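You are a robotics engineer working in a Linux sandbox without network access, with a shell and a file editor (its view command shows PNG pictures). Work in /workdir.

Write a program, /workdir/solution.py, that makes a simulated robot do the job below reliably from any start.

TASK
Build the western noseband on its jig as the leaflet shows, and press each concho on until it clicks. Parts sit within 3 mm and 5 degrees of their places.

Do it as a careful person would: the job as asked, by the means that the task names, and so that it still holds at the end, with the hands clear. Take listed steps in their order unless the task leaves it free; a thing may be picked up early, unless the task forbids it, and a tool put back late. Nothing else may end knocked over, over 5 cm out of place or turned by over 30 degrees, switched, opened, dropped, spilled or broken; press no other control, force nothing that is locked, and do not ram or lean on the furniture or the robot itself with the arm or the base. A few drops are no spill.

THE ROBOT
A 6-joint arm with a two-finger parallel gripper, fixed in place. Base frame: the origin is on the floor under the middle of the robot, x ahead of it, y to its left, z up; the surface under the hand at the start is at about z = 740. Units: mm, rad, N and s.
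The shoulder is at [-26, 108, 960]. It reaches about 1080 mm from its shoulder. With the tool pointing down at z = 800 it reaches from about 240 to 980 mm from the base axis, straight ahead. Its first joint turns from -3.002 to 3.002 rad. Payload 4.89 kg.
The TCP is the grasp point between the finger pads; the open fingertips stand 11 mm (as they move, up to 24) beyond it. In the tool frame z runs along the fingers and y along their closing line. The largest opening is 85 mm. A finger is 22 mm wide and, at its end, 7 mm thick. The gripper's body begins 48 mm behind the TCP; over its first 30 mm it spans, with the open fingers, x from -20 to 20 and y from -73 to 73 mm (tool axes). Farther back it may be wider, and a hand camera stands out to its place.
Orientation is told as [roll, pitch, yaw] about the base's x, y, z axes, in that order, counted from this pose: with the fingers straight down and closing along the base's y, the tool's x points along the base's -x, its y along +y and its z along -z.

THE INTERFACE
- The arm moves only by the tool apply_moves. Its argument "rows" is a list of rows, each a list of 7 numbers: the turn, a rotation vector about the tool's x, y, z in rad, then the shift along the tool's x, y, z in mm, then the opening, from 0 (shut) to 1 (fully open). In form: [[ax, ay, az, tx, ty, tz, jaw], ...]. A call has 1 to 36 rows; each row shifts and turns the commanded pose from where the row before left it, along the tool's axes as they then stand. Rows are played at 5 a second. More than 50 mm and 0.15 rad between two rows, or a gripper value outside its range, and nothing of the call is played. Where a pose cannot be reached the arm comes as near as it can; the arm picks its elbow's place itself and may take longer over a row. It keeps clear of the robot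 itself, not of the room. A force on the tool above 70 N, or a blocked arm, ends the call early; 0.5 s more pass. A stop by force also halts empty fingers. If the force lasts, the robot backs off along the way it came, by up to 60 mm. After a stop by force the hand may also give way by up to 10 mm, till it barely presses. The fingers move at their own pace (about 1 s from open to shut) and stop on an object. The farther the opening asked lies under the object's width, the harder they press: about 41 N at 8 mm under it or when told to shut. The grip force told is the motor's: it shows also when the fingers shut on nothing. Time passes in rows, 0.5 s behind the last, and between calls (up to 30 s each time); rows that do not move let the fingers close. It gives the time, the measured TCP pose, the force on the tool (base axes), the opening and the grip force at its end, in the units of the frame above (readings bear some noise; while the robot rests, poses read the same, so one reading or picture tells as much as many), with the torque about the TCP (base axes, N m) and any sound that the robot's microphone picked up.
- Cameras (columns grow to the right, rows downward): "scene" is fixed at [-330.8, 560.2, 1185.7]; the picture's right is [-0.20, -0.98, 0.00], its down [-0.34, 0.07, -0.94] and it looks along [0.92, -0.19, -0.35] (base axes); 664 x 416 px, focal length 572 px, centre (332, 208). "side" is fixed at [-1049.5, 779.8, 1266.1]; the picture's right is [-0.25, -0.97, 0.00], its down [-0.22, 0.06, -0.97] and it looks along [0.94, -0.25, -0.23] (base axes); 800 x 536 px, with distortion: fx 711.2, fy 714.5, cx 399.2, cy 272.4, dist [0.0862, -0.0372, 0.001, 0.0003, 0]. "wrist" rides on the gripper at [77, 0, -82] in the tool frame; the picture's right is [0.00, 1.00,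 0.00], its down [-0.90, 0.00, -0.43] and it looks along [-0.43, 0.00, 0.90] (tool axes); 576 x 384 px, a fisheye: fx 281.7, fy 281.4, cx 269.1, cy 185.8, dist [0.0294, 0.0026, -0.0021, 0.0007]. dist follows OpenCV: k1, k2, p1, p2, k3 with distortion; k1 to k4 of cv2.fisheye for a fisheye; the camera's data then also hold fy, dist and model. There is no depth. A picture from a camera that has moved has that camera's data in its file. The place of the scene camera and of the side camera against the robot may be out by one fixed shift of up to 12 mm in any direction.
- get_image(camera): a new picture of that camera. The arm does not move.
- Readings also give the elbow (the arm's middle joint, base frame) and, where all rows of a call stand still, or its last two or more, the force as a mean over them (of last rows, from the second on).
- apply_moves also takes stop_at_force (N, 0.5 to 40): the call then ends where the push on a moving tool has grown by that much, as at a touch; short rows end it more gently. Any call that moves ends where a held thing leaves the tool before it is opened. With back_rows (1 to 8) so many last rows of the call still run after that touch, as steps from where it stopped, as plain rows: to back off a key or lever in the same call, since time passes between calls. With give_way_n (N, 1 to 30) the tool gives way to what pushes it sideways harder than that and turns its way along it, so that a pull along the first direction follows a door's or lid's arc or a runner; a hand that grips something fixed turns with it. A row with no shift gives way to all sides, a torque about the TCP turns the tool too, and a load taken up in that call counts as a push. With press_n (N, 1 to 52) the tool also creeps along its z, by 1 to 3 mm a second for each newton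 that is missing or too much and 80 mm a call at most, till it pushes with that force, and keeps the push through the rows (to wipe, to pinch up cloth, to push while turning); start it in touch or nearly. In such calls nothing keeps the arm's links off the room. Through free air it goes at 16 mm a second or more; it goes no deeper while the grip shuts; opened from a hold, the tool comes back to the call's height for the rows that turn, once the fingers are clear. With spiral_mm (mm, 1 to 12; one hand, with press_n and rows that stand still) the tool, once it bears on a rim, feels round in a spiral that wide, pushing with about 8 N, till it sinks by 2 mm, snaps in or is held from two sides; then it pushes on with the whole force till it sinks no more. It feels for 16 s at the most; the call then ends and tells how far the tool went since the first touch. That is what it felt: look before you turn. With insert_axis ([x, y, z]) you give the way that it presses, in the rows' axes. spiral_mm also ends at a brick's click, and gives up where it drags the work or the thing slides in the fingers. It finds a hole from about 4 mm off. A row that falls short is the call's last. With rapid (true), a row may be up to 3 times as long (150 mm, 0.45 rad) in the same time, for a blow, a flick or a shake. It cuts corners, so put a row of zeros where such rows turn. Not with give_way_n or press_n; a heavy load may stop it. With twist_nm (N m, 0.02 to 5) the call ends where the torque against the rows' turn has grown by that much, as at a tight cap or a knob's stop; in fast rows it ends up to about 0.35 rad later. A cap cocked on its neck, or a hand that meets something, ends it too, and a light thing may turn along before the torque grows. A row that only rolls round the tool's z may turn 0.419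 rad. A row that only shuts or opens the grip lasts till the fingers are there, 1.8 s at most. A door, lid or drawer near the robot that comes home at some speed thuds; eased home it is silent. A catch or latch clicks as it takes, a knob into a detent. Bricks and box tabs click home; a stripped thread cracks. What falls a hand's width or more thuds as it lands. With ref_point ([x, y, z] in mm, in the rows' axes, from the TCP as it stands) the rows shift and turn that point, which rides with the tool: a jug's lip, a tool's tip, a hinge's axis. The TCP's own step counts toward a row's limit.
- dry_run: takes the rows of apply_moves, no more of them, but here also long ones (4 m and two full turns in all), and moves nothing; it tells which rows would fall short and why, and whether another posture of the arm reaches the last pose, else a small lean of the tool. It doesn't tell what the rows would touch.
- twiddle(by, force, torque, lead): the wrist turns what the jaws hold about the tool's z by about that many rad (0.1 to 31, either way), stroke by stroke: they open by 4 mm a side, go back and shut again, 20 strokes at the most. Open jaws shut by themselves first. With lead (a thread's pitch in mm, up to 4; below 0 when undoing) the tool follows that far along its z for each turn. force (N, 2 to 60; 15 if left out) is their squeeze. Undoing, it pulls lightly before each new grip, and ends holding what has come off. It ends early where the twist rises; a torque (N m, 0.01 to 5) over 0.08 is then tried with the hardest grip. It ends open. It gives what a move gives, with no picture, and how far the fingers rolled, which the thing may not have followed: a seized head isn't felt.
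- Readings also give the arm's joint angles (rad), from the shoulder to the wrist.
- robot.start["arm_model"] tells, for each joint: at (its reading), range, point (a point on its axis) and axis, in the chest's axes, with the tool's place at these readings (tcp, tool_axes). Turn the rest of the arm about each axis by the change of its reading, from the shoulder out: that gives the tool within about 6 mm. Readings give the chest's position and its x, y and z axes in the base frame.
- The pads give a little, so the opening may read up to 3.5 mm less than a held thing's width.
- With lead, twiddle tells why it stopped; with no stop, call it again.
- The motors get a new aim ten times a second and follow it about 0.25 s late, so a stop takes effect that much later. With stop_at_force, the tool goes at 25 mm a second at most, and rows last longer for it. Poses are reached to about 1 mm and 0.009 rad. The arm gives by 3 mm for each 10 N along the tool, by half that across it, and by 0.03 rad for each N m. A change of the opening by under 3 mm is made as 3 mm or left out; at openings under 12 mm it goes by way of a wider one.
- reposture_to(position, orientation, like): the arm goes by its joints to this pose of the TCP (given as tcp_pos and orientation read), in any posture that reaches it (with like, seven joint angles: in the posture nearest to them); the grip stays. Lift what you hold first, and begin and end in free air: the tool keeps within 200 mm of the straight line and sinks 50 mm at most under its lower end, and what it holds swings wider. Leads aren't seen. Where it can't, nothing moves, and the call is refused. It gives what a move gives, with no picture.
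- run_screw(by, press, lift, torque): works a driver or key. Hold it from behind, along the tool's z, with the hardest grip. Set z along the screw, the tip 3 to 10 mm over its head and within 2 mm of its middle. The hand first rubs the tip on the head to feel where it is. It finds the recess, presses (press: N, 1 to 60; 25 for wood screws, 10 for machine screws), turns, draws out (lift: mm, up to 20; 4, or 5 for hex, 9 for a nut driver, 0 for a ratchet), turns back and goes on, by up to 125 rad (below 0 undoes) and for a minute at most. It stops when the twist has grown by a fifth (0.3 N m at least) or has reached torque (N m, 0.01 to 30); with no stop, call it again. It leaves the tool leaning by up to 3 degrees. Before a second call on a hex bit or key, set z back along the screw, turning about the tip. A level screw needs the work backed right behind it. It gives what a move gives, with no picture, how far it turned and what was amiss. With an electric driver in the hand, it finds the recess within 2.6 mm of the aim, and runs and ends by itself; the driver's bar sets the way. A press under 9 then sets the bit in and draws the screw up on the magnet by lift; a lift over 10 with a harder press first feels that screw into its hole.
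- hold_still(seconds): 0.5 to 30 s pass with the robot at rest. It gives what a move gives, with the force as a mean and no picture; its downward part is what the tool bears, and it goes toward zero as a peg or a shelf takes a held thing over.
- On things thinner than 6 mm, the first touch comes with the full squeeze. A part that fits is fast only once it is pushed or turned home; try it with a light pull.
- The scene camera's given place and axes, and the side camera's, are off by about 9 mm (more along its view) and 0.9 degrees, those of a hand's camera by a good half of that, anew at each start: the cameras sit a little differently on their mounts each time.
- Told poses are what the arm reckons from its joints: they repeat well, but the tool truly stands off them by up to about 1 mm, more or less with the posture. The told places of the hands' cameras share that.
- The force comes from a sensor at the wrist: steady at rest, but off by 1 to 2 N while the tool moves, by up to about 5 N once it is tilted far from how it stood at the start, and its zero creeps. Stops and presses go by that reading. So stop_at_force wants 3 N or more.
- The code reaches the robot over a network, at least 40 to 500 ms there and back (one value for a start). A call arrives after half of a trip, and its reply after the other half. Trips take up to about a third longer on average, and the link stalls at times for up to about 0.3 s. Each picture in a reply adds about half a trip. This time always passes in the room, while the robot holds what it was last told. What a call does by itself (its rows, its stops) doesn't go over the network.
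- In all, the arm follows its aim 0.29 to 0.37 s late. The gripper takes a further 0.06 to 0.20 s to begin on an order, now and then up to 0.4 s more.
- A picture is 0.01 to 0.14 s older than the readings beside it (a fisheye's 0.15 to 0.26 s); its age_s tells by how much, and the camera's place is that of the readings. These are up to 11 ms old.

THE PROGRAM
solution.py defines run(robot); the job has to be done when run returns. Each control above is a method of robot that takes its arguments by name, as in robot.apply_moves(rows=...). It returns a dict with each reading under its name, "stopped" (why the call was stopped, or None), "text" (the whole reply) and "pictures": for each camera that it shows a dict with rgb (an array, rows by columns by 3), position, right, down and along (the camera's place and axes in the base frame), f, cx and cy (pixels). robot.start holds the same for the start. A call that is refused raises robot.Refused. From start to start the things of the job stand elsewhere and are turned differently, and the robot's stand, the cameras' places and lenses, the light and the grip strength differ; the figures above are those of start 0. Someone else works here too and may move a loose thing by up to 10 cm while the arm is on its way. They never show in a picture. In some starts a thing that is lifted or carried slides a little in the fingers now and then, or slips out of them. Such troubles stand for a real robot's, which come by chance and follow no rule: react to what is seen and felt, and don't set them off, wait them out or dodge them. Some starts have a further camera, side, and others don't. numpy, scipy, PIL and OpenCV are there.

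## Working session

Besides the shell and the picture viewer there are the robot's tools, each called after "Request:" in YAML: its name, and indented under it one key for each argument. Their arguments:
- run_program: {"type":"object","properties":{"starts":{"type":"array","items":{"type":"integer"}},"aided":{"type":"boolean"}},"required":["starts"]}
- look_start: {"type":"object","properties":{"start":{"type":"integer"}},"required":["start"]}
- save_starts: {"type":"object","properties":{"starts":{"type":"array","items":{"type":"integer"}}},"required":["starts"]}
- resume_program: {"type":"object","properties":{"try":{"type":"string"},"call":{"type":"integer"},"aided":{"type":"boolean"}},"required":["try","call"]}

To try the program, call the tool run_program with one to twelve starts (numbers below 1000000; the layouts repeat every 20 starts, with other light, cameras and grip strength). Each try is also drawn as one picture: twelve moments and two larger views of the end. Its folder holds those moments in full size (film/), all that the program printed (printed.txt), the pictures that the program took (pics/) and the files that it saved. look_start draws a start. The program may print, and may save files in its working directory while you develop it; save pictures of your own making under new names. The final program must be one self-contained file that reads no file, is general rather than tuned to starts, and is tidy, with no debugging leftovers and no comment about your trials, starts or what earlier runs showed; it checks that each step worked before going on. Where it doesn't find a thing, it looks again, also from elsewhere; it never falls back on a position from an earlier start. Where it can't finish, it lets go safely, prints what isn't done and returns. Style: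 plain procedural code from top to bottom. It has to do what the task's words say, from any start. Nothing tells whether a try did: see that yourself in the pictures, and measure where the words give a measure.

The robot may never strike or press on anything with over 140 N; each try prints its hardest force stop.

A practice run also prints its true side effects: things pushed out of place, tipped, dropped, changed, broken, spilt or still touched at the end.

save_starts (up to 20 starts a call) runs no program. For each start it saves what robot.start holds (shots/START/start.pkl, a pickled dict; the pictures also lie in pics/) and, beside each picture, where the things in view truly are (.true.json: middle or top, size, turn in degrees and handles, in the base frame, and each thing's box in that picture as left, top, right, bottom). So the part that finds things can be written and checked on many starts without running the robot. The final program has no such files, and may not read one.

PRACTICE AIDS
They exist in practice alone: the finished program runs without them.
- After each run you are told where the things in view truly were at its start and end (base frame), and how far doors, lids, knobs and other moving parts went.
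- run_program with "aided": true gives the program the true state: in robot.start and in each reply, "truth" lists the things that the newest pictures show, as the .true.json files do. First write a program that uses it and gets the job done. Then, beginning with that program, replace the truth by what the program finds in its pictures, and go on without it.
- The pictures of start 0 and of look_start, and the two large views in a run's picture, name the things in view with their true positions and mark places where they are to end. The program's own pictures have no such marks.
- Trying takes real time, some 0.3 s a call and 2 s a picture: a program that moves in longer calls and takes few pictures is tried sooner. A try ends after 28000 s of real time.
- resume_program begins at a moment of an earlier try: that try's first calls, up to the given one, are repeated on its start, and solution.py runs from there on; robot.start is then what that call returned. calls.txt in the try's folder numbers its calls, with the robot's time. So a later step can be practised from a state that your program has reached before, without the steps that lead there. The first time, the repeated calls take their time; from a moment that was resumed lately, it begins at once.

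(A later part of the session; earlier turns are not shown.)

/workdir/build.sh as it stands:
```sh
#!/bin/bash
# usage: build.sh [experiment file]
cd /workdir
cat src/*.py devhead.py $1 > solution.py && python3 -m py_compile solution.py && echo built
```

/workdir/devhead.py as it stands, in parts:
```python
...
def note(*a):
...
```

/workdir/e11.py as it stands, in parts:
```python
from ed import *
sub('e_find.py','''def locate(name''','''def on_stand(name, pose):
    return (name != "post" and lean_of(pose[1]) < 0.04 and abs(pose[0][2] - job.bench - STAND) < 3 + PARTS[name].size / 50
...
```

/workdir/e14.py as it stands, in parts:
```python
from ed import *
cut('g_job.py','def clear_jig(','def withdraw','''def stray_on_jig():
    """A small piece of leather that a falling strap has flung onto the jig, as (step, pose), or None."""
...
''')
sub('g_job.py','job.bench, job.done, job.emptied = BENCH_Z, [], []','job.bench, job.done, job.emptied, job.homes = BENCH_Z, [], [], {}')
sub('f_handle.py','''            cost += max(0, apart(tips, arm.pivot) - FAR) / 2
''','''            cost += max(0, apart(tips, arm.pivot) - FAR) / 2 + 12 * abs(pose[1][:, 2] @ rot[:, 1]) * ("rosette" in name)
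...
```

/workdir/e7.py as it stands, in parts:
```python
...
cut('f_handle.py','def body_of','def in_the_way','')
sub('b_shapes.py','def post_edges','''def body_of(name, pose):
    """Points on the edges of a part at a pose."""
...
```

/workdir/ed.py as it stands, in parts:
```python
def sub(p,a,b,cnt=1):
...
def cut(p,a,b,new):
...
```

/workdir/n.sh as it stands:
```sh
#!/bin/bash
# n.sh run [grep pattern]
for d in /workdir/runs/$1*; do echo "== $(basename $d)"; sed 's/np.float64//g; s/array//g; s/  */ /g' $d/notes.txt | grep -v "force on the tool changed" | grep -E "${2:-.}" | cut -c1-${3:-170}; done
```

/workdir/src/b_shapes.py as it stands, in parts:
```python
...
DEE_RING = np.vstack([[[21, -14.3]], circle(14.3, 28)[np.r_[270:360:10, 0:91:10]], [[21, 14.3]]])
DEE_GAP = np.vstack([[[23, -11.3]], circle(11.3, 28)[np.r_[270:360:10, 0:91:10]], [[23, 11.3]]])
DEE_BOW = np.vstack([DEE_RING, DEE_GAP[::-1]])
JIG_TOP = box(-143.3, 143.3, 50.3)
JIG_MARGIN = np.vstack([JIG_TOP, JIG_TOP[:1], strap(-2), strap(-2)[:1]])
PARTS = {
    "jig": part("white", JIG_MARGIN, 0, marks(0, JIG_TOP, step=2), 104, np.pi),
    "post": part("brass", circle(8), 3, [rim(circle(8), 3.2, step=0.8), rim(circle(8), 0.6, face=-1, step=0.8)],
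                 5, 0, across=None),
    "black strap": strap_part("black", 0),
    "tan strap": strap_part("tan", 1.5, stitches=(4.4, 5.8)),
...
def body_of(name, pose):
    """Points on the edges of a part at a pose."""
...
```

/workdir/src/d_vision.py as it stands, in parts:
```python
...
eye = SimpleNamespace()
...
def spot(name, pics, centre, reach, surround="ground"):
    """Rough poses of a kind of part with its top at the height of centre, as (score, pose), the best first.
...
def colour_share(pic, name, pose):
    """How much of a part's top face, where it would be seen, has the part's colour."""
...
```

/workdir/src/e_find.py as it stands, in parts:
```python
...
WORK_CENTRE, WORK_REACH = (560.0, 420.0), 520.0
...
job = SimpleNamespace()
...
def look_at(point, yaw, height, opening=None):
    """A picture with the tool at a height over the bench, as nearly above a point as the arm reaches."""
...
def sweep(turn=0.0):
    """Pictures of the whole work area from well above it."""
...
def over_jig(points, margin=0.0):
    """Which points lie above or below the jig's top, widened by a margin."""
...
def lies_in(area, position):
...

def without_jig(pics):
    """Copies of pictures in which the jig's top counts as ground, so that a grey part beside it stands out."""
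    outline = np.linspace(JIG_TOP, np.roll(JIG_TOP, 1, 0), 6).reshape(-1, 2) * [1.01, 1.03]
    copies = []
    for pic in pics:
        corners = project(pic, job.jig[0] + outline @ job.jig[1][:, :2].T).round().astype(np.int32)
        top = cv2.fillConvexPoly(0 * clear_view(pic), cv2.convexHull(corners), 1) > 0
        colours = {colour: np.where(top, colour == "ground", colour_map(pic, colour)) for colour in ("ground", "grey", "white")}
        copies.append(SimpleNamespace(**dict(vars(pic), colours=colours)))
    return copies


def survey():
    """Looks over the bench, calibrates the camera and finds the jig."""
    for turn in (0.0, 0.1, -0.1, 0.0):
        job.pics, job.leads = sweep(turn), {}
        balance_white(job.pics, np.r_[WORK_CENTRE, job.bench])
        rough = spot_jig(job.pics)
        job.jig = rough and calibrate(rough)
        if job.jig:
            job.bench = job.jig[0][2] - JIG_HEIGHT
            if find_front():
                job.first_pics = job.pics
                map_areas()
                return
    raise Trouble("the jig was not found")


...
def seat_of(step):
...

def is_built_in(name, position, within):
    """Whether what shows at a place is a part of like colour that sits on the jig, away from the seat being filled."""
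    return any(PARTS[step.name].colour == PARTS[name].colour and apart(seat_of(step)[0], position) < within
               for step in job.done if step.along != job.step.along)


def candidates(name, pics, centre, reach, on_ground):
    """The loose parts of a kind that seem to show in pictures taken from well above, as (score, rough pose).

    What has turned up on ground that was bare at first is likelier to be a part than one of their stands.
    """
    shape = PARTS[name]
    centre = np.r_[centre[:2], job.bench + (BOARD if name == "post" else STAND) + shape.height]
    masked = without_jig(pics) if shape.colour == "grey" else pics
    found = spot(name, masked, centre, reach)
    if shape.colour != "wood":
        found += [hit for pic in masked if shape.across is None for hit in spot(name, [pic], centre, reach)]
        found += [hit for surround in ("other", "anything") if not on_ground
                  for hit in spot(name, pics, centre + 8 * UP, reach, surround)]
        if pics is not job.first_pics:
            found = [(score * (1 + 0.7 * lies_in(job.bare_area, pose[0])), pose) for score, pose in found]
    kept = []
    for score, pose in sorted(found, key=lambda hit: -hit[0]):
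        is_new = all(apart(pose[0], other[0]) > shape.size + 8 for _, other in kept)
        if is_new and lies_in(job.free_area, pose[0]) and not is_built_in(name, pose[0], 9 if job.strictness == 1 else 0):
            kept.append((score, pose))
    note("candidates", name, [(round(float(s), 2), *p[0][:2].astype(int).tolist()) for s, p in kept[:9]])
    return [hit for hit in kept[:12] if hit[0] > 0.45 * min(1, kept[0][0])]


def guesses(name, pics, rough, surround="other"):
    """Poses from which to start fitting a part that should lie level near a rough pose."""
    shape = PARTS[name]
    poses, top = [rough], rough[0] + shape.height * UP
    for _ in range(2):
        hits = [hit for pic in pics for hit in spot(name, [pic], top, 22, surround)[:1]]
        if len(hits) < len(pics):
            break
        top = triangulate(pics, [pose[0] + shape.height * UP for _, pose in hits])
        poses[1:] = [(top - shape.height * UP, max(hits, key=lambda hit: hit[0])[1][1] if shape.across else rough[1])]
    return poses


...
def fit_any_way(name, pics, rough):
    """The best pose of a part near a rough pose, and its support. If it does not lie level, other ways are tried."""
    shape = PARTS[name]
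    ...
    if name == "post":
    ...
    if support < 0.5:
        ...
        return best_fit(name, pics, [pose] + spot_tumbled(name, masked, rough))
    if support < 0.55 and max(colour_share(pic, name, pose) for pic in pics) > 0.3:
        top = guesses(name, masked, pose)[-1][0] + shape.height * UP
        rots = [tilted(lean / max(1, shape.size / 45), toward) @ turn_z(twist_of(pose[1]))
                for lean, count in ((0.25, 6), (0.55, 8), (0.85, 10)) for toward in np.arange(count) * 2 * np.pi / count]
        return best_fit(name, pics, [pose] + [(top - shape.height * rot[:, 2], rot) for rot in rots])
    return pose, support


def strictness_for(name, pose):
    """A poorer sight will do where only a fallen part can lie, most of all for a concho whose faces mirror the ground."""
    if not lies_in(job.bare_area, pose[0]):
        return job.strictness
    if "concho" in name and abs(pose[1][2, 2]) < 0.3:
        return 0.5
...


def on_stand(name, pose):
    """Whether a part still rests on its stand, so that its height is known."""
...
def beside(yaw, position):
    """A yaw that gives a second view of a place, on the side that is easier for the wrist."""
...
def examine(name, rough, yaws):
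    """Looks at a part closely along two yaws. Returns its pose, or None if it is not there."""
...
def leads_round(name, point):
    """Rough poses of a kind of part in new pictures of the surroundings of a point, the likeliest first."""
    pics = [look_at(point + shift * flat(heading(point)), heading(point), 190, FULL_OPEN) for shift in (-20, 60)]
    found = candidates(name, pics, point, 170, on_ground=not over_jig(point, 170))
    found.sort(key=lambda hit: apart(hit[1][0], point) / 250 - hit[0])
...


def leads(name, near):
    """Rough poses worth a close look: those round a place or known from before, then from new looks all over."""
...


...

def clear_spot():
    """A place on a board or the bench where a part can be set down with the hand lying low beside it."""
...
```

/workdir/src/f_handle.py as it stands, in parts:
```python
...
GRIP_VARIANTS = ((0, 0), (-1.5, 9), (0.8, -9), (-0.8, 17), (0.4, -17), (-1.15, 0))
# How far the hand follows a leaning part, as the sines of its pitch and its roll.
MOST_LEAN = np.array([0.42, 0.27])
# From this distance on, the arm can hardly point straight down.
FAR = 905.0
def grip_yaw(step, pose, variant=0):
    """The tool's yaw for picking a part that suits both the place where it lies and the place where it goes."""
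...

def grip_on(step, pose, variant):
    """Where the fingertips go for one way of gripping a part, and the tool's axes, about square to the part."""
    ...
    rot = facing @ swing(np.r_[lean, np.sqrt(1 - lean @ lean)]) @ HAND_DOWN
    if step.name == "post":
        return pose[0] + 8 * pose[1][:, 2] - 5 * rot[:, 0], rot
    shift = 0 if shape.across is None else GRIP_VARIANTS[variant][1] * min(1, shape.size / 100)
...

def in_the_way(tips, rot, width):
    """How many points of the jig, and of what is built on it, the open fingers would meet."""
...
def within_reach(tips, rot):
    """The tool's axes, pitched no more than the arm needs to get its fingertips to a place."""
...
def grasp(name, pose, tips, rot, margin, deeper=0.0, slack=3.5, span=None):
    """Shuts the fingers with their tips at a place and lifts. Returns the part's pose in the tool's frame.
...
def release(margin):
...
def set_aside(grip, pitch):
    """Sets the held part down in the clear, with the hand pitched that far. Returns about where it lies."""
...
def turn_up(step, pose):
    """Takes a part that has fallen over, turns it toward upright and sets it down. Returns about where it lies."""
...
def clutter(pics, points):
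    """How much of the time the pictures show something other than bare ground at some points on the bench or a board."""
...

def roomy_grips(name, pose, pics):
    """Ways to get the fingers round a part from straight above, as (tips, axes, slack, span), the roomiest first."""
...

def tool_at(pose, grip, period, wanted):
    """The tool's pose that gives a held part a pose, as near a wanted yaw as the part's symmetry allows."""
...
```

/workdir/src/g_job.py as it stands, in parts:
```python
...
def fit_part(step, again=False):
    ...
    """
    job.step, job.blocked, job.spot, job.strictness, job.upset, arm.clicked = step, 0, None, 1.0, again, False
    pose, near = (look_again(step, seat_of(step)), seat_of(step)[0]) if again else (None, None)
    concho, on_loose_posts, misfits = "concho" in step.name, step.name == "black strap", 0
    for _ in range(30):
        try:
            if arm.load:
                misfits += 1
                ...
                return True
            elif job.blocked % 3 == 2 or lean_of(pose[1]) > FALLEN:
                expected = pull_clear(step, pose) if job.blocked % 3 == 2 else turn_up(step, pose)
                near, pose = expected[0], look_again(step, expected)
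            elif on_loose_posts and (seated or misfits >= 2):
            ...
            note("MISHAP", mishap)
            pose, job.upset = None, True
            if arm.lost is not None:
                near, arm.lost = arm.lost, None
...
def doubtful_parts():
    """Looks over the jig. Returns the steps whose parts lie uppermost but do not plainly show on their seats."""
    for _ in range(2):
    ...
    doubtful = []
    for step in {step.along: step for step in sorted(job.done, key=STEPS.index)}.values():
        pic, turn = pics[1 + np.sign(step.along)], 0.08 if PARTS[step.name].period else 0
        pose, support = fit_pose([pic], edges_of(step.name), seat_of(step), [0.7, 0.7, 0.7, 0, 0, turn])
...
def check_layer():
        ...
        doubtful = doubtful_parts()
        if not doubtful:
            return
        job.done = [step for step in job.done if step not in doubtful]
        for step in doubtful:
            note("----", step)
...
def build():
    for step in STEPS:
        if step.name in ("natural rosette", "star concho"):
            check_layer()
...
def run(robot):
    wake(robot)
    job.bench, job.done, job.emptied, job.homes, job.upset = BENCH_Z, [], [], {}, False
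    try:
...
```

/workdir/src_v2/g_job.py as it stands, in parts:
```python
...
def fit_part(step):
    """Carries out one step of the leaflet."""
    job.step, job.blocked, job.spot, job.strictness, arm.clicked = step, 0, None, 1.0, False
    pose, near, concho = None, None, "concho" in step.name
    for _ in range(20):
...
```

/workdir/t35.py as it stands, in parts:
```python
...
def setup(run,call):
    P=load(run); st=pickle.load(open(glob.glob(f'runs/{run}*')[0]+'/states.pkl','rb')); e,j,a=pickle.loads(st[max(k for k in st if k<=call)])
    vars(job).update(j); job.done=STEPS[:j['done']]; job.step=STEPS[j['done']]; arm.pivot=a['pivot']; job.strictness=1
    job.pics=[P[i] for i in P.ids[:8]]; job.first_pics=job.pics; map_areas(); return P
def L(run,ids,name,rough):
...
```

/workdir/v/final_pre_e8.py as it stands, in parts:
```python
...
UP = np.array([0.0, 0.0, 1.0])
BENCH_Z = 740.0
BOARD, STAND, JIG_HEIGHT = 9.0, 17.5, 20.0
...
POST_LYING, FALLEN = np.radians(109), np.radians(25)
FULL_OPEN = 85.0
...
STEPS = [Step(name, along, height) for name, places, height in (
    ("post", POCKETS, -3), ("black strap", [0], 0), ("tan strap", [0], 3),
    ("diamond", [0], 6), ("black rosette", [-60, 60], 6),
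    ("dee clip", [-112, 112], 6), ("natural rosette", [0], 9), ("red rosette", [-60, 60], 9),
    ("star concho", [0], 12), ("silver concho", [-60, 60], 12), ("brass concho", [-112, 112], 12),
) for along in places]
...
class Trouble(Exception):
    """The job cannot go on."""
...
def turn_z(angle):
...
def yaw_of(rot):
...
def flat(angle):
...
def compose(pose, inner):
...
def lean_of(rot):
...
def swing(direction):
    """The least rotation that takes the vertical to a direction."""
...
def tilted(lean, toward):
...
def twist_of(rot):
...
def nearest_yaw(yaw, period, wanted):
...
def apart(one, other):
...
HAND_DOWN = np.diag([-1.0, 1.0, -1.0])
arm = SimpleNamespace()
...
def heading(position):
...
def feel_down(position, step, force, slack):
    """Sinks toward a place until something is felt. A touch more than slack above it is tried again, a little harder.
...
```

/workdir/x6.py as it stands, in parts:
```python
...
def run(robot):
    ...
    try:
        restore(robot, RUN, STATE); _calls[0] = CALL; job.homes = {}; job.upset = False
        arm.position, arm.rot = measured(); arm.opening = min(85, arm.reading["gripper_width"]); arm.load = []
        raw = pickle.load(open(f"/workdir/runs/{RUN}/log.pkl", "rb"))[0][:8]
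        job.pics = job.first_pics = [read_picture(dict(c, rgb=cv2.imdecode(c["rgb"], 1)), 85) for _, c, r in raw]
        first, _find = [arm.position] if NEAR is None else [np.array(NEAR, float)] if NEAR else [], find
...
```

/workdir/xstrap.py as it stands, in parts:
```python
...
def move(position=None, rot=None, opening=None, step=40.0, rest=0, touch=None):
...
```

View /workdir/v/a.png

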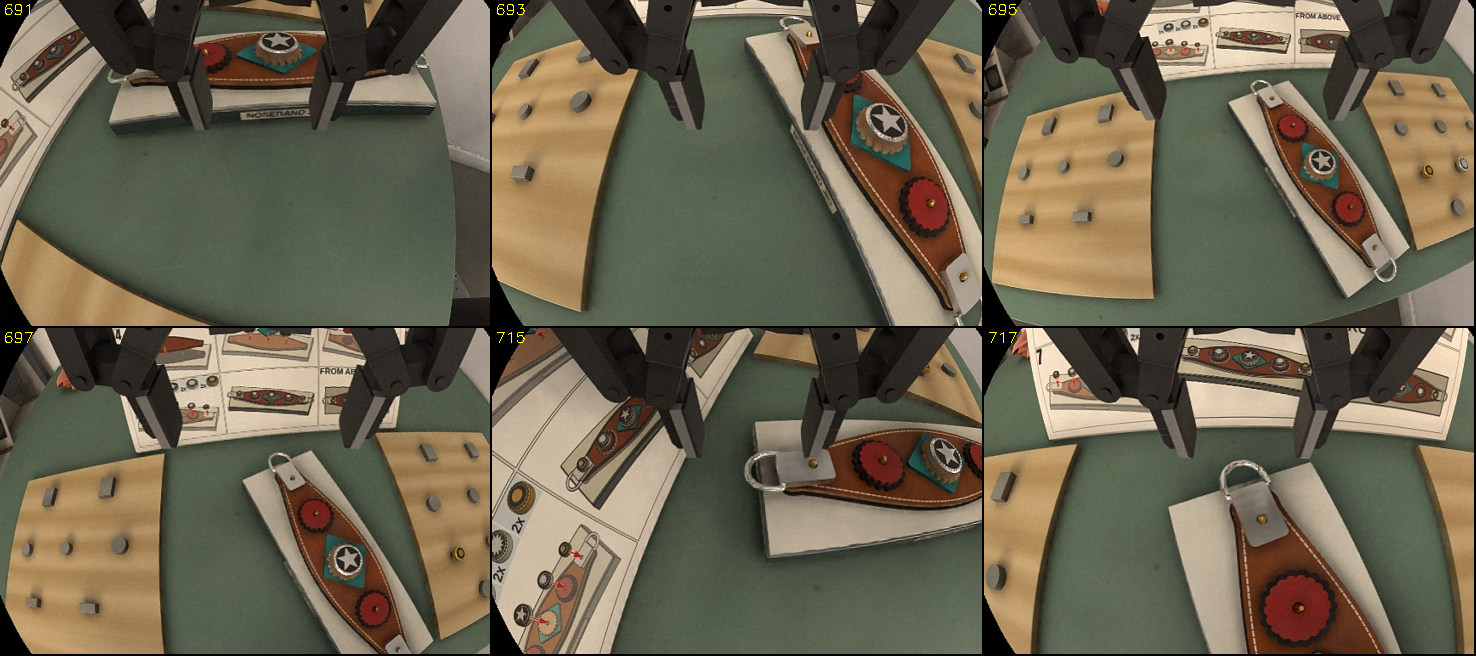

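```bash
cd /workdir && cp -r src src_v3 && python3 - <<'E'
from ed import *
# ---- finding
sub('e_find.py','''                job.first_pics = job.pics
''','')
sub('e_find.py','''def without_jig(pics):''','''def was_bare(position):
    """Whether no part lay at a place at first, so that only a fallen one can lie there."""
    return lies_in(job.bare_area, position) and not is_emptied(position)


def is_emptied(position):
    return any(apart(position, place) < 18 for place in job.emptied)


def without_jig(pics):''')
cut('e_find.py','def is_built_in(','def guesses(','''def is_built_in(name, position, within):
    """Whether what shows at a place is a part of like colour that sits on the jig, away from the seat being filled."""
    alike = [step for step in job.done if PARTS[step.name].colour == PARTS[name].colour]
    rings = [compose(seat_of(step), (DEE_MIDDLE, np.eye(3)))[0] for step in alike if step.name == "dee clip"]
    return (any(apart(seat_of(step)[0], position) < within for step in alike if step.along != job.step.along)
            or any(apart(ring, position) < 17 for ring in rings))


def candidates(name, pics, centre, reach, on_ground, fallen):
    """The loose parts of a kind that seem to show in pictures taken from well above, as (score, rough pose).

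    For a part that may have fallen, what shows on ground that was bare at first is likelier than an empty stand.
    """
    shape = PARTS[name]
    centre = np.r_[centre[:2], job.bench + (BOARD if name == "post" else STAND) + shape.height]
    masked = without_jig(pics) if shape.colour == "grey" else pics
    found = spot(name, masked, centre, reach)
    if shape.colour != "wood":
        found += [hit for pic in masked if shape.across is None for hit in spot(name, [pic], centre, reach)]
        found += [hit for surround in ("other", "anything") if not on_ground
                  for hit in spot(name, pics, centre + 8 * UP, reach, surround)]
        found = [(score * (1.7 if fallen and was_bare(pose[0]) else 1), pose) for score, pose in found]
    kept = []
    for score, pose in sorted(found, key=lambda hit: -hit[0]):
        is_new = all(apart(pose[0], other[0]) > shape.size + 8 for _, other in kept)
        if is_new and lies_in(job.free_area, pose[0]) and not is_built_in(name, pose[0], 9 if job.strictness == 1 else 0):
            kept.append((score, pose))
    note("candidates", name, [(round(float(s), 2), *p[0][:2].astype(int).tolist()) for s, p in kept[:9]])
    return [hit for hit in kept[:12] if hit[0] > 0.45 * min(1, kept[0][0])]


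''')
sub('e_find.py','''    if support < 0.55 and max(colour_share(pic, name, pose) for pic in pics) > 0.3:
        top = guesses(name, masked, pose)[-1][0] + shape.height * UP
        rots = [tilted(lean / max(1, shape.size / 45), toward) @ turn_z(twist_of(pose[1]))
                for lean, count in ((0.25, 6), (0.55, 8), (0.85, 10)) for toward in np.arange(count) * 2 * np.pi / count]
''','''    unsure = support < 0.55 or ("strap" in name and lean_of(pose[1]) > 0.03)
    if unsure and max(colour_share(pic, name, pose) for pic in pics) > 0.3:
        top = guesses(name, masked, pose)[-1][0] + shape.height * UP
        rots = [turn_z(twist_of(pose[1])) @ Rotation.from_rotvec(lean * flat(axis) / [1, max(1, shape.size / 45), 1]).as_matrix()
                for lean, count in ((0.25, 6), (0.55, 8), (0.85, 10)) for axis in np.arange(count) * 2 * np.pi / count]
''')
sub('e_find.py','''    if not lies_in(job.bare_area, pose[0]):
        return job.strictness''','''    if not (job.upset and was_bare(pose[0])):
        return job.strictness''')
sub('e_find.py','''on_ground=not over_jig(point, 170))''','''on_ground=not over_jig(point, 170), fallen=job.upset)''')
cut('e_find.py','def leads(name, near):','def clear_spot(','''def leads_all_over(name, on_ground, fallen):
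    """Rough poses of a kind of part in the newest pictures of the whole work area."""
    found = [pose for _, pose in candidates(name, job.pics, WORK_CENTRE, WORK_REACH, on_ground, fallen)]
    return sorted(found, key=lambda pose: (is_emptied(pose[0]), -heading(pose[0]) * (name == "post")))


def leads(name, near):
    """Rough poses worth a close look: those round a place or known from before, then from new looks all over."""
    if near is not None:
        yield from leads_round(name, near)
    if name not in job.leads:
        job.leads[name] = leads_all_over(name, on_ground=True, fallen=False)
    known = job.leads[name]
    known.sort(key=lambda rough: is_emptied(rough[0]))
    for rank in range(len(known)):
        rough = known.pop(0)
        yield rough
        if rank == 0:
            yield from leads_round(name, rough[0])
    for turn in (0.0, 0.1, -0.1):
        move(opening=FULL_OPEN)
        job.pics, job.leads, job.strictness, job.upset = sweep(turn), {}, 0.8 if turn else 1.0, True
        yield from leads_all_over(name, on_ground=not turn, fallen=True)


def find(step, near=None):
    """The pose of a loose part for a step."""
    for rough in leads(step.name, near):
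        yaw = grip_yaw(step, rough)
        pose = examine(step.name, rough, (beside(yaw, rough[0]), yaw))
        if pose:
            if on_stand(step.name, pose) or not lies_in(job.bare_area, pose[0]):
                job.emptied.append(pose[0])
            return pose
    raise Trouble(f"no {step.name} was found")


''')
sub('b_shapes.py','''DEE_BOW = np.vstack([DEE_RING, DEE_GAP[::-1]])
''','''DEE_BOW = np.vstack([DEE_RING, DEE_GAP[::-1]])
DEE_MIDDLE = np.array([30.0, 0.0, 0.0])
''')
# ---- handling
sub('f_handle.py','''# How far the hand follows a leaning part, as the sines of its pitch and its roll.
MOST_LEAN = np.array([0.42, 0.27])
''','')
cut('f_handle.py','def grip_on(','    if step.name == "post":\n        return pose[0] + 8','''def square_to(pose, yaw, most_roll):
    """The tool's axes along a yaw, as square to a leaning part as the bench leaves room for."""
    limit = np.sin([FALLEN, most_roll])
    lean = np.clip(pose[1][:, 2] @ turn_z(yaw)[:, :2], -limit, limit)
    return turn_z(yaw) @ swing(np.r_[lean, np.sqrt(1 - lean @ lean)]) @ HAND_DOWN


def grip_on(step, pose, variant):
    """Where the fingertips go for one way of gripping a part, and the tool's axes."""
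    shape, rot = PARTS[step.name], square_to(pose, grip_yaw(step, pose, variant), 0.27)
''')
cut('f_handle.py','def roomy_grips(','def tool_at(','''def look_all_round(step, pose):
    height = 90 + PARTS[step.name].size
    return [look_at(pose[0], heading(pose[0]) + turn, height, FULL_OPEN) for turn in (-2.2, -0.7, 0.7, 2.2)]


def hindrance(pics, lowest, tips, rot, span):
    """How badly a grip on a part suits: by what stands where the open fingers come down, and by its distance."""
    finger = np.array([[x, y + span / 2, 0] for x in np.arange(-12, 13, 2) for y in np.arange(3, 15, 2)])
    feet = tips + np.vstack([finger, -finger]) @ rot.T
    feet[:, 2] = job.bench + (BOARD if lowest > job.bench + BOARD - 2.5 else 0)
    crowding = 40 * clutter(pics, feet) if lowest < job.bench + JIG_HEIGHT - 3 else 0
    return crowding + in_the_way(tips, rot, span) + max(0, apart(tips, arm.pivot) - FAR) / 2 + span / 20


def pull_clear(step, pose):
    """Moves a small part that lies too close to something else for its usual grip. Returns about where it lies."""
    pics, body, middle = look_all_round(step, pose), body_of(step.name, pose), pose[0] + 3 * pose[1][:, 2]
    lowest = body[:, 2].min()
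    middle[2] = max(job.bench + (BOARD if lowest > job.bench + BOARD - 2.5 else 0), lowest - 2.3)
    ways = []
    for rot in map(pointing, heading(middle) + np.radians(np.arange(-90, 90, 10))):
        along, across, depth = ((body - middle) @ rot).T
        span, askew = np.ptp(across), 12 * abs(pose[1][:, 2] @ rot[:, 1]) * ("rosette" in step.name)
        for shift in (0, 4, -4, 7.5, -7.5):
            tips = middle + rot @ [shift, (across.min() + across.max()) / 2, 0]
            slack = max(3.5, -depth[abs(along - shift) < 11].min() - 5)
            ways.append((hindrance(pics, lowest, tips, rot, span) + askew + abs(shift) / 3.75, tips, rot, slack, span))
    _, tips, rot, slack, span = sorted(ways, key=lambda way: way[0])[job.blocked // 3 * 5 % len(ways)]
    note("roomy", _, round(np.degrees(yaw_of(rot @ HAND_DOWN))), slack, span)
    job.spot = clear_spot() if job.spot is None else job.spot
    grip = grasp(step.name, pose, tips, within_reach(tips, rot), 4, 3, slack, span)
    job.blocked += 1
    return set_aside(grip, 0)


def drag_strap(step, pose):
    """Takes a strap where it is narrow and drags it sideways into the clear. Returns about where it lies."""
    pics, outline, lowest = look_all_round(step, pose), PARTS[step.name].outline, body_of(step.name, pose)[:, 2].min()
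    yaw = nearest_yaw(twist_of(pose[1]), np.pi, heading(pose[0]))
    rot, ways = square_to(pose, yaw, FALLEN), []
    for shift in (80, -80, 100, -100, 122, -122):
        tips, span = pose[0] + pose[1] @ [shift, 0, -2.3], 2 * outline[abs(outline[:, 0] - shift) < 13, 1].max()
        ways.append((hindrance(pics, lowest, tips, rot, span) + abs(shift) / 30, tips, span))
    _, tips, span = sorted(ways, key=lambda way: way[0])[job.blocked * 2 // 3 % len(ways)]
    line = np.r_[pose[0][:2], job.bench] + np.arange(-60, 61, 3)[:, None] * flat(yaw)

    def crowding(far, side):
        band = lambda start: np.vstack([line + across * side for across in range(start, far + 51, 5)])
        too_far = apart(pose[0] + far * side, arm.pivot) > FAR
        return clutter(pics, band(45)) + 6 * over_jig(band(far - 50)).mean() + 2 * too_far + far / 300

    far, side = min(((far, flat(yaw + turn)) for far in (35, 60) for turn in (np.pi / 2, -np.pi / 2)),
                    key=lambda way: crowding(*way))
    note("drag", [round(w[0], 1) for w in ways], span, far * side)
    grasp(step.name, pose, tips, within_reach(tips, rot), 4, 3, 5, span)
    job.blocked += 1
    move(arm.position + far * side, step=7)
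    feel_down(arm.position - 25 * UP, 5, 4, 25)
    release(4)
    return pose[0] + 0.8 * far * side, turn_z(twist_of(pose[1]))


def lies_awkwardly(step, pose):
    """Whether a part leans too much for its usual grip. A strap with one edge on the ground does so early."""
    rolled = "strap" in step.name and abs(pose[1][2, 1]) > 0.14 and not over_jig(pose[0], -22)
    return lean_of(pose[1]) > FALLEN or (rolled and job.blocked % 3 == 0)


''')
# ---- job
sub('g_job.py','''    job.step, job.blocked, job.spot, job.strictness, job.upset, arm.clicked = step, 0, None, 1.0, again, False
''','''    job.step, job.blocked, job.spot, job.strictness, arm.clicked = step, 0, None, 1.0, False
''')
sub('g_job.py','''    for _ in range(30):
        try:
''','''    for attempt in range(30):
        job.upset = again or attempt > 0
        try:
''')
sub('g_job.py','''            elif job.blocked % 3 == 2 or lean_of(pose[1]) > FALLEN:
                expected = pull_clear(step, pose) if job.blocked % 3 == 2 else turn_up(step, pose)
''','''            elif job.blocked % 3 == 2 or lies_awkwardly(step, pose):
                rearrange = drag_strap if "strap" in step.name else pull_clear if job.blocked % 3 == 2 else turn_up
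                expected = rearrange(step, pose)
''')
sub('g_job.py','''            pose, job.upset = None, True
''','''            pose, job.shaken = None, True
''')
sub('g_job.py','''    """Looks over the jig. Returns the steps whose parts lie uppermost but do not plainly show on their seats."""''',
'''    """Looks over the jig. Returns the steps whose parts lie loose and uppermost but do not plainly show on their seats."""''')
sub('g_job.py','''    for step in {step.along: step for step in sorted(job.done, key=STEPS.index)}.values():
''','''    uppermost = {step.along: step for step in sorted(job.done, key=STEPS.index)}
    for step in (step for step in uppermost.values() if "concho" not in step.name):
''')
sub('g_job.py','''        if not doubtful:
            return
''','''        if not doubtful:
            job.shaken = False
            return
''')
sub('g_job.py','''        if step.name in ("natural rosette", "star concho"):''','''        if step.name in ("natural rosette", "star concho") or ("concho" in step.name and job.shaken):''')
sub('g_job.py','''    job.bench, job.done, job.emptied, job.homes, job.upset = BENCH_Z, [], [], {}, False''','''    job.bench, job.done, job.emptied, job.homes = BENCH_Z, [], [], {}
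    job.upset = job.shaken = False''')
s=open('x6.py').read()
s=s.replace("job.upset = False\n","job.upset = job.shaken = False\n").replace("job.pics = job.first_pics =","job.pics =")
open('x6.py','w').write(s)
s=open('t35.py').read()
s=s.replace("job.strictness=1\n","job.strictness=1; job.upset=True\n")
open('t35.py','w').write(s)
E
cat > t41.py <<'E'
from t35 import *
L('043_start165',(252,254),'tan strap',(595,414,757.5))
L('043_start165',(285,287),'tan strap',(600,410,757.5))
L('043_start165',(493,495),'tan strap',(593,402,757.5))
L('041_start160',(243,245),'tan strap',(838,221,757.5))
L('041_start160',(258,260),'tan strap',(814,208,757.5))
L('043_start163',(715,717),'silver concho',(733,484,757.5))
E
python3 t41.py
```

```text
examine tan strap (array([594.94, 419.36, 753.59]), np.float64(135.1), np.float64(20.6)) 0.66 1.00
  -> True 11.3s
examine tan strap (array([594.68, 419.08, 756.66]), np.float64(135.2), np.float64(23.9)) 0.68 1.00
  -> True 14.2s
examine tan strap (array([588.15, 408.36, 753.77]), np.float64(134.9), np.float64(17.5)) 0.67 1.00
  -> True 9.0s
examine tan strap (array([841.76, 228.1 , 758.51]), np.float64(137.8), np.float64(0.0)) 0.49 0.82
  -> True 14.4s
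examine tan strap (array([824.56, 204.56, 755.91]), np.float64(138.2), np.float64(0.0)) 0.54 0.75
  -> True 10.3s
examine silver concho (array([728.83, 479.23, 764.87]), np.float64(42.7), np.float64(0.0)) 0.42 0.91
  -> False 6.5s
```

```bash
cd /workdir && echo '["043_start165", 229, 244, 1, null]' > x6.json && ./build.sh x6.py
```

```text
built
```

Request:
resume_program:
  try: "043_start165"
  call: 244

```text
start 165: the program ran to its end; ended at 537 s after 57 calls; force stops 0; side effects: none; picture: runs/044_start165/film.png
truly, at the start (base frame, mm): noseband jig middle [640.0, 456.0, 750.0], turned -45.0 degrees; rivet post middle [227.0, 598.0, 752.0], turned 176.0 degrees; rivet post middle [327.0, 497.0, 750.0], turned -166.0 degrees; rivet post middle [304.0, 542.0, 759.0], turned 74.0 degrees; rivet post middle [441.0, 512.0, 759.0], turned -86.0 degrees; rivet post middle [266.0, 669.0, 759.0], turned -100.0 degrees; black backing strap middle [483.0, 730.0, 760.0], turned -45.0 degrees; tan stitched strap middle [917.0, 276.0, 760.0], turned -46.0 degrees; turquoise diamond middle [855.0, 217.0, 759.0], turned -46.0 degrees; black rosette middle [357.0, 735.0, 759.0], turned -45.0 degrees; black rosette middle [787.0, 288.0, 759.0], turned -46.0 degrees; red rosette middle [422.0, 670.0, 759.0], turned -45.0 degrees; red rosette middle [923.0, 146.0, 759.0], turned -46.0 degrees; natural rosette middle [487.0, 605.0, 759.0], turned -45.0 degrees; dee clip middle [330.0, 651.0, 761.0], turned -45.0 degrees; dee clip middle [408.0, 573.0, 761.0], turned -45.0 degrees
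truly, at the end (base frame, mm): noseband jig middle [640.0, 456.0, 750.0], turned -45.0 degrees; rivet post middle [561.0, 535.0, 767.0], turned 85.0 degrees; rivet post middle [682.0, 414.0, 767.0], turned 166.0 degrees; rivet post middle [640.0, 456.0, 767.0], turned 46.0 degrees; rivet post middle [719.0, 377.0, 767.0], turned -113.0 degrees; rivet post middle [597.0, 499.0, 767.0], turned -131.0 degrees; black backing strap middle [640.0, 456.0, 762.0], turned -45.0 degrees; tan stitched strap middle [640.0, 457.0, 765.0], turned -45.0 degrees; turquoise diamond middle [855.0, 217.0, 759.0], turned -46.0 degrees; black rosette middle [357.0, 735.0, 759.0], turned -45.0 degrees; black rosette middle [787.0, 288.0, 759.0], turned -46.0 degrees; red rosette middle [422.0, 670.0, 759.0], turned -45.0 degrees; red rosette middle [923.0, 146.0, 759.0], turned -46.0 degrees; natural rosette middle [487.0, 605.0, 759.0], turned -45.0 degrees; dee clip middle [330.0, 651.0, 761.0], turned -45.0 degrees; dee clip middle [408.0, 573.0, 761.0], turned -45.0 degrees
```

```bash
cd /workdir && ./n.sh 044 "." 170 | grep -vE "MISHAP|jig \[" | head -50
```

```text
== 044_start165
[244] ---- Step(name='tan strap', along=0, height=3)
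[249] candidates tan strap [(1.08, 595, 414)]
[253] examine tan strap (([594.49, 419.15, 756.97]), (135.0), (23.8)) 0.70 1.00
[261] drag [(27.2), (28.5), (27.1), (28.6), (29.2), (30.8)] 42.41 [-42.45 -42.41 0. ]
[266] gripped tan strap [517.92 483.7 772.61] o[0.415, 0.0, -0.784] F[1.1, -0.7, 0.3] w41.5/34.8 [518.19 484.15 775.4 ] None
[269] felt 9.11 [0.8, -0.7, 1.5]
[275] examine tan strap (([554.33, 377.21, 739.68]), (135.6), (0.0)) 0.68 1.00
[278] felt 4.89 [0.5, -0.7, 0.7]
[280] gripped tan strap [547.6 383.56 756.01] o[0.0, 0.002, -0.776] F[-1.8, -1.0, 11.0] w70.7/27.8 [547.9 383.51 753.11] 4.89
[287] in hand 0 [ 1.08 -0.03 -0.88] [0.02 0.39 0.24] [0.55 0.55 0.54]
[292] felt 5.52 [0.4, -0.8, 1.0]
[292] down [-0.2 0.42 -0.51]
[298] examine tan strap (([641.14, 455.19, 766.43]), (135.1), (0.0)) 0.60 1.00
[298] seated? [ 0.91 -0.43 3.32] 0.25 0.00
[300] stray? 0 None
```

```bash
cd /workdir && cat xdrop.py && cat steps.py && ./build.sh xdrop.py
```

```text
# dev: lets parts go at random points of the carry
_rng = np.random.default_rng()
_carry, _dropped = carry, set()
def carry(position, rot):
    if not arm.load or job.step in _dropped or apart(position, seat_of(job.step)[0]) > 75:
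        return _carry(position, rot)
    _dropped.add(job.step)
    if _rng.random() > 0.6:
        return _carry(position, rot)
    move(np.r_[arm.position[:2], max(position[2], arm.position[2])], step=15)
    rows = rows_to(position, rot, 22) + 4 * [[0.0] * 7]
    k = int(_rng.integers(0, len(rows) - 3)) if _rng.random() < 0.6 else len(rows) - 4 - int(_rng.integers(0, 6))
    rows = [list(r) for r in rows[:max(k, 0) + 3]]
    for r in rows[max(k, 0):]: r[6] = min(1, (arm.reading["gripper_width"] + 12) / 85)
    for f in range(0, len(rows), 36): arm.reading = arm.robot.apply_moves(rows=rows[f:f + 36])
    arm.position, arm.rot = measured(); arm.opening = min(85, arm.reading["gripper_width"])
    arm.load, arm.lost = [], arm.position
    note("DROP", job.step.name, arm.position, relative((arm.position, np.eye(3)), job.jig)[0])
    raise Mishap("dropped on purpose")
_run = run
def run(robot):
    global print
    print = lambda *a: (note("PRINT", *a), __import__("builtins").print(*a) if "purpose" not in a[0] and "missed" not in a[0] and "way" not in a[0] else 0)
    try: _run(Spy(robot))
    finally: dump()
# steps.py run : one line per step that had a drop or a mishap
import sys,glob,re
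for d in sorted(glob.glob(f'/workdir/runs/{sys.argv[1]}*')):
    print('==',d.split('/')[-1]); L=[l.replace('np.float64','').replace('array','') for l in open(d+'/notes.txt')]
    idx=[i for i,l in enumerate(L) if '----' in l]+[len(L)]
    for a,b in zip(idx,idx[1:]):
        S=L[a:b]; call=lambda l:int(re.match(r'\[(\d+)',l)[1])
        if not any('MISHAP' in l or 'stand' in l for l in S) and call(S[-1])-call(S[0])<50: continue
        o=[]
        for l in S:
            if 'DROP' in l: o.append('DROP@'+','.join(str(round(float(x))) for x in re.findall(r'-?\d+\.\d*',l)[3:5]))
            elif 'MISHAP' in l and 'purpose' not in l: o.append('!'+l.split('MISHAP ')[1].split()[-1 if 'finger' not in l else 2])
            elif 'examine' in l:
                m=re.search(r'\(\(\[(.*?)\]\), \((.*?)\), \((.*?)\)\) (\S+) (\S+)',l)
                o.append('x' if not m or float(m[4])<.42 or float(m[5])<.4 else f"z{float(m[1].split(',')[2])-740:.0f}"+(f"L{float(m[3]):.0f}" if float(m[3]) else ''))
            elif 'stand' in l: o.append('UP')
            elif 'gripped' in l: o.append('g')
            elif 'jig again' in l: o.append('J')
        print(call(S[0]),re.search(r"name='(.*?)'",S[0])[1],call(S[-1])-call(S[0]),':',*o[:45])
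built
```

Request:
run_program:
  starts: [164,167,168,169]

```text
start 164: the program ran to its end; ended at 1925 s after 1015 calls; force stops 0; side effects: none; picture: runs/045_start164/film.png
truly, at the start (base frame, mm): noseband jig middle [596.0, 383.0, 750.0], turned 51.0 degrees; rivet post middle [154.0, 589.0, 745.0], turned 78.0 degrees; rivet post middle [361.0, 515.0, 759.0], turned 33.0 degrees; rivet post middle [248.0, 498.0, 745.0], turned 77.0 degrees; rivet post middle [211.0, 672.0, 759.0], turned -140.0 degrees; rivet post middle [279.0, 593.0, 759.0], turned -164.0 degrees; black backing strap middle [412.0, 730.0, 760.0], turned -45.0 degrees; tan stitched strap middle [840.0, 274.0, 760.0], turned -45.0 degrees; turquoise diamond middle [779.0, 214.0, 759.0], turned -45.0 degrees; black rosette middle [286.0, 735.0, 759.0], turned -45.0 degrees; black rosette middle [710.0, 283.0, 759.0], turned -45.0 degrees; red rosette middle [351.0, 670.0, 759.0], turned -45.0 degrees; red rosette middle [849.0, 144.0, 759.0], turned -45.0 degrees; natural rosette middle [416.0, 605.0, 759.0], turned -45.0 degrees; dee clip middle [260.0, 651.0, 761.0], turned -45.0 degrees; dee clip middle [337.0, 573.0, 761.0], turned -45.0 degrees
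truly, at the end (base frame, mm): noseband jig middle [596.0, 383.0, 750.0], turned 51.0 degrees; rivet post middle [526.0, 296.0, 767.0], turned 91.0 degrees; rivet post middle [667.0, 470.0, 767.0], turned 1.0 degrees; rivet post middle [634.0, 430.0, 767.0], turned 104.0 degrees; rivet post middle [559.0, 336.0, 767.0], turned 177.0 degrees; rivet post middle [597.0, 383.0, 767.0], turned 166.0 degrees; black backing strap middle [597.0, 383.0, 762.0], turned -129.0 degrees; tan stitched strap middle [596.0, 383.0, 765.0], turned -129.0 degrees; turquoise diamond middle [596.0, 383.0, 768.0], turned -128.0 degrees; black rosette middle [634.0, 430.0, 768.0], turned -47.0 degrees; black rosette middle [559.0, 336.0, 768.0], turned -30.0 degrees; red rosette middle [559.0, 336.0, 771.0], turned -69.0 degrees; red rosette middle [634.0, 430.0, 771.0], turned 13.0 degrees; natural rosette middle [597.0, 383.0, 771.0], turned 72.0 degrees; dee clip middle [677.0, 482.0, 770.0], turned 50.0 degrees; dee clip middle [517.0, 283.0, 770.0], turned -129.0 degrees
post: the part slipped out of the fingers
The noseband is complete.

start 167: the program ran to its end; ended at 1133 s after 537 calls; force stops 0; side effects: none; picture: runs/045_start167/film.png
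truly, at the start (base frame, mm): noseband jig middle [675.0, 421.0, 750.0], turned -45.0 degrees; rivet post middle [376.0, 433.0, 745.0], turned -46.0 degrees; rivet post middle [288.0, 535.0, 750.0], turned 57.0 degrees; rivet post middle [451.0, 458.0, 759.0], turned 45.0 degrees; rivet post middle [236.0, 578.0, 745.0], turned 78.0 degrees; rivet post middle [320.0, 561.0, 759.0], turned -176.0 degrees; black backing strap middle [518.0, 695.0, 760.0], turned -45.0 degrees; tan stitched strap middle [950.0, 264.0, 760.0], turned -45.0 degrees; turquoise diamond middle [889.0, 203.0, 759.0], turned -45.0 degrees; black rosette middle [392.0, 699.0, 759.0], turned -45.0 degrees; black rosette middle [820.0, 272.0, 759.0], turned -45.0 degrees; red rosette middle [458.0, 634.0, 759.0], turned -45.0 degrees; red rosette middle [958.0, 134.0, 759.0], turned -45.0 degrees; natural rosette middle [523.0, 569.0, 759.0], turned -45.0 degrees; dee clip middle [366.0, 616.0, 761.0], turned -45.0 degrees; dee clip middle [443.0, 538.0, 761.0], turned -45.0 degrees
truly, at the end (base frame, mm): noseband jig middle [675.0, 421.0, 750.0], turned -45.0 degrees; rivet post middle [718.0, 379.0, 767.0], turned 166.0 degrees; rivet post middle [633.0, 464.0, 767.0], turned 30.0 degrees; rivet post middle [755.0, 342.0, 767.0], turned 22.0 degrees; rivet post middle [596.0, 500.0, 767.0], turned 109.0 degrees; rivet post middle [676.0, 421.0, 767.0], turned 160.0 degrees; black backing strap middle [676.0, 421.0, 762.0], turned -45.0 degrees; tan stitched strap middle [675.0, 421.0, 765.0], turned -45.0 degrees; turquoise diamond middle [676.0, 420.0, 768.0], turned 135.0 degrees; black rosette middle [633.0, 463.0, 768.0], turned -144.0 degrees; black rosette middle [676.0,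 421.0, 771.0], turned -116.0 degrees; red rosette middle [458.0, 634.0, 759.0], turned -45.0 degrees; red rosette middle [958.0, 134.0, 759.0], turned -45.0 degrees; natural rosette middle [523.0, 569.0, 759.0], turned -45.0 degrees; dee clip middle [366.0, 616.0, 761.0], turned -45.0 degrees; dee clip middle [443.0, 538.0, 761.0], turned -45.0 degrees
black strap: the part slipped out of the fingers
Stopped: no black rosette was found. Not done: black rosette, dee clip, dee clip, natural rosette, red rosette, red rosette, star concho, silver concho, silver concho, brass concho, brass concho

start 168: the program ran to its end; ended at 1956 s after 933 calls; force stops 0; side effects: none; picture: runs/045_start168/film.png
truly, at the start (base frame, mm): noseband jig middle [661.0, 483.0, 750.0], turned 46.0 degrees; rivet post middle [260.0, 624.0, 745.0], turned -47.0 degrees; rivet post middle [201.0, 691.0, 750.0], turned 57.0 degrees; rivet post middle [285.0, 708.0, 759.0], turned -153.0 degrees; rivet post middle [288.0, 605.0, 750.0], turned 52.0 degrees; rivet post middle [394.0, 541.0, 759.0], turned 23.0 degrees; black backing strap middle [483.0, 801.0, 760.0], turned -45.0 degrees; tan stitched strap middle [917.0, 335.0, 760.0], turned -43.0 degrees; turquoise diamond middle [858.0, 273.0, 759.0], turned -43.0 degrees; black rosette middle [357.0, 805.0, 759.0], turned -45.0 degrees; black rosette middle [787.0, 340.0, 759.0], turned -43.0 degrees; red rosette middle [422.0, 740.0, 759.0], turned -45.0 degrees; red rosette middle [929.0, 205.0, 759.0], turned -43.0 degrees; natural rosette middle [487.0, 675.0, 759.0], turned -45.0 degrees; dee clip middle [330.0, 722.0, 761.0], turned -45.0 degrees; dee clip middle [408.0, 644.0, 761.0], turned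 -45.0 degrees
truly, at the end (base frame, mm): noseband jig middle [661.0, 483.0, 750.0], turned 46.0 degrees; rivet post middle [661.0, 483.0, 767.0], turned -146.0 degrees; rivet post middle [583.0, 404.0, 767.0], turned 15.0 degrees; rivet post middle [619.0, 441.0, 767.0], turned 172.0 degrees; rivet post middle [703.0, 526.0, 767.0], turned 21.0 degrees; rivet post middle [740.0, 563.0, 767.0], turned 4.0 degrees; black backing strap middle [661.0, 483.0, 762.0], turned -134.0 degrees; tan stitched strap middle [661.0, 483.0, 765.0], turned 46.0 degrees; turquoise diamond middle [661.0, 483.0, 768.0], turned 46.0 degrees; black rosette middle [619.0, 440.0, 768.0], turned 6.0 degrees; black rosette middle [703.0, 526.0, 768.0], turned -35.0 degrees; red rosette middle [703.0, 525.0, 771.0], turned -54.0 degrees; red rosette middle [619.0, 440.0, 771.0], turned 6.0 degrees; natural rosette middle [661.0, 483.0, 771.0], turned -54.0 degrees; dee clip middle [750.0, 574.0, 770.0], turned 46.0 degrees; dee clip middle [573.0, 392.0, 770.0], turned -132.0 degrees
The noseband is complete.

start 169: the program ran to its end; ended at 2136 s after 1190 calls; force stops 0; side effects: none; picture: runs/045_start169/film.png
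truly, at the start (base frame, mm): noseband jig middle [640.0, 456.0, 750.0], turned -45.0 degrees; rivet post middle [325.0, 518.0, 759.0], turned 156.0 degrees; rivet post middle [272.0, 583.0, 759.0], turned 70.0 degrees; rivet post middle [262.0, 677.0, 759.0], turned 112.0 degrees; rivet post middle [383.0, 503.0, 759.0], turned -150.0 degrees; rivet post middle [358.0, 605.0, 759.0], turned 114.0 degrees; black backing strap middle [483.0, 730.0, 760.0], turned -45.0 degrees; tan stitched strap middle [919.0, 263.0, 760.0], turned -47.0 degrees; turquoise diamond middle [856.0, 205.0, 759.0], turned -47.0 degrees; black rosette middle [357.0, 735.0, 759.0], turned -45.0 degrees; black rosette middle [789.0, 277.0, 759.0], turned -47.0 degrees; red rosette middle [422.0, 670.0, 759.0], turned -45.0 degrees; red rosette middle [922.0, 133.0, 759.0], turned -47.0 degrees; natural rosette middle [487.0, 605.0, 759.0], turned -45.0 degrees; dee clip middle [330.0, 651.0, 761.0], turned -45.0 degrees; dee clip middle [408.0, 573.0, 761.0], turned -45.0 degrees
truly, at the end (base frame, mm): noseband jig middle [640.0, 456.0, 750.0], turned -45.0 degrees; rivet post middle [683.0, 413.0, 767.0], turned 137.0 degrees; rivet post middle [598.0, 499.0, 767.0], turned 28.0 degrees; rivet post middle [561.0, 536.0, 767.0], turned 83.0 degrees; rivet post middle [720.0, 377.0, 767.0], turned -177.0 degrees; rivet post middle [640.0, 457.0, 767.0], turned 90.0 degrees; black backing strap middle [640.0, 457.0, 762.0], turned -45.0 degrees; tan stitched strap middle [640.0, 457.0, 765.0], turned -45.0 degrees; turquoise diamond middle [640.0, 457.0, 768.0], turned -42.0 degrees; black rosette middle [683.0, 413.0, 768.0], turned -112.0 degrees; black rosette middle [598.0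, 499.0, 768.0], turned -85.0 degrees; red rosette middle [683.0, 413.0, 771.0], turned -172.0 degrees; red rosette middle [598.0, 499.0, 771.0], turned 72.0 degrees; natural rosette middle [640.0, 457.0, 771.0], turned -141.0 degrees; dee clip middle [550.0, 546.0, 770.0], turned 137.0 degrees; dee clip middle [731.0, 368.0, 770.0], turned -42.0 degrees
black strap: the part slipped out of the fingers
silver concho: the part slipped out of the fingers
silver concho: the part slipped out of the fingers
The noseband is complete.
```

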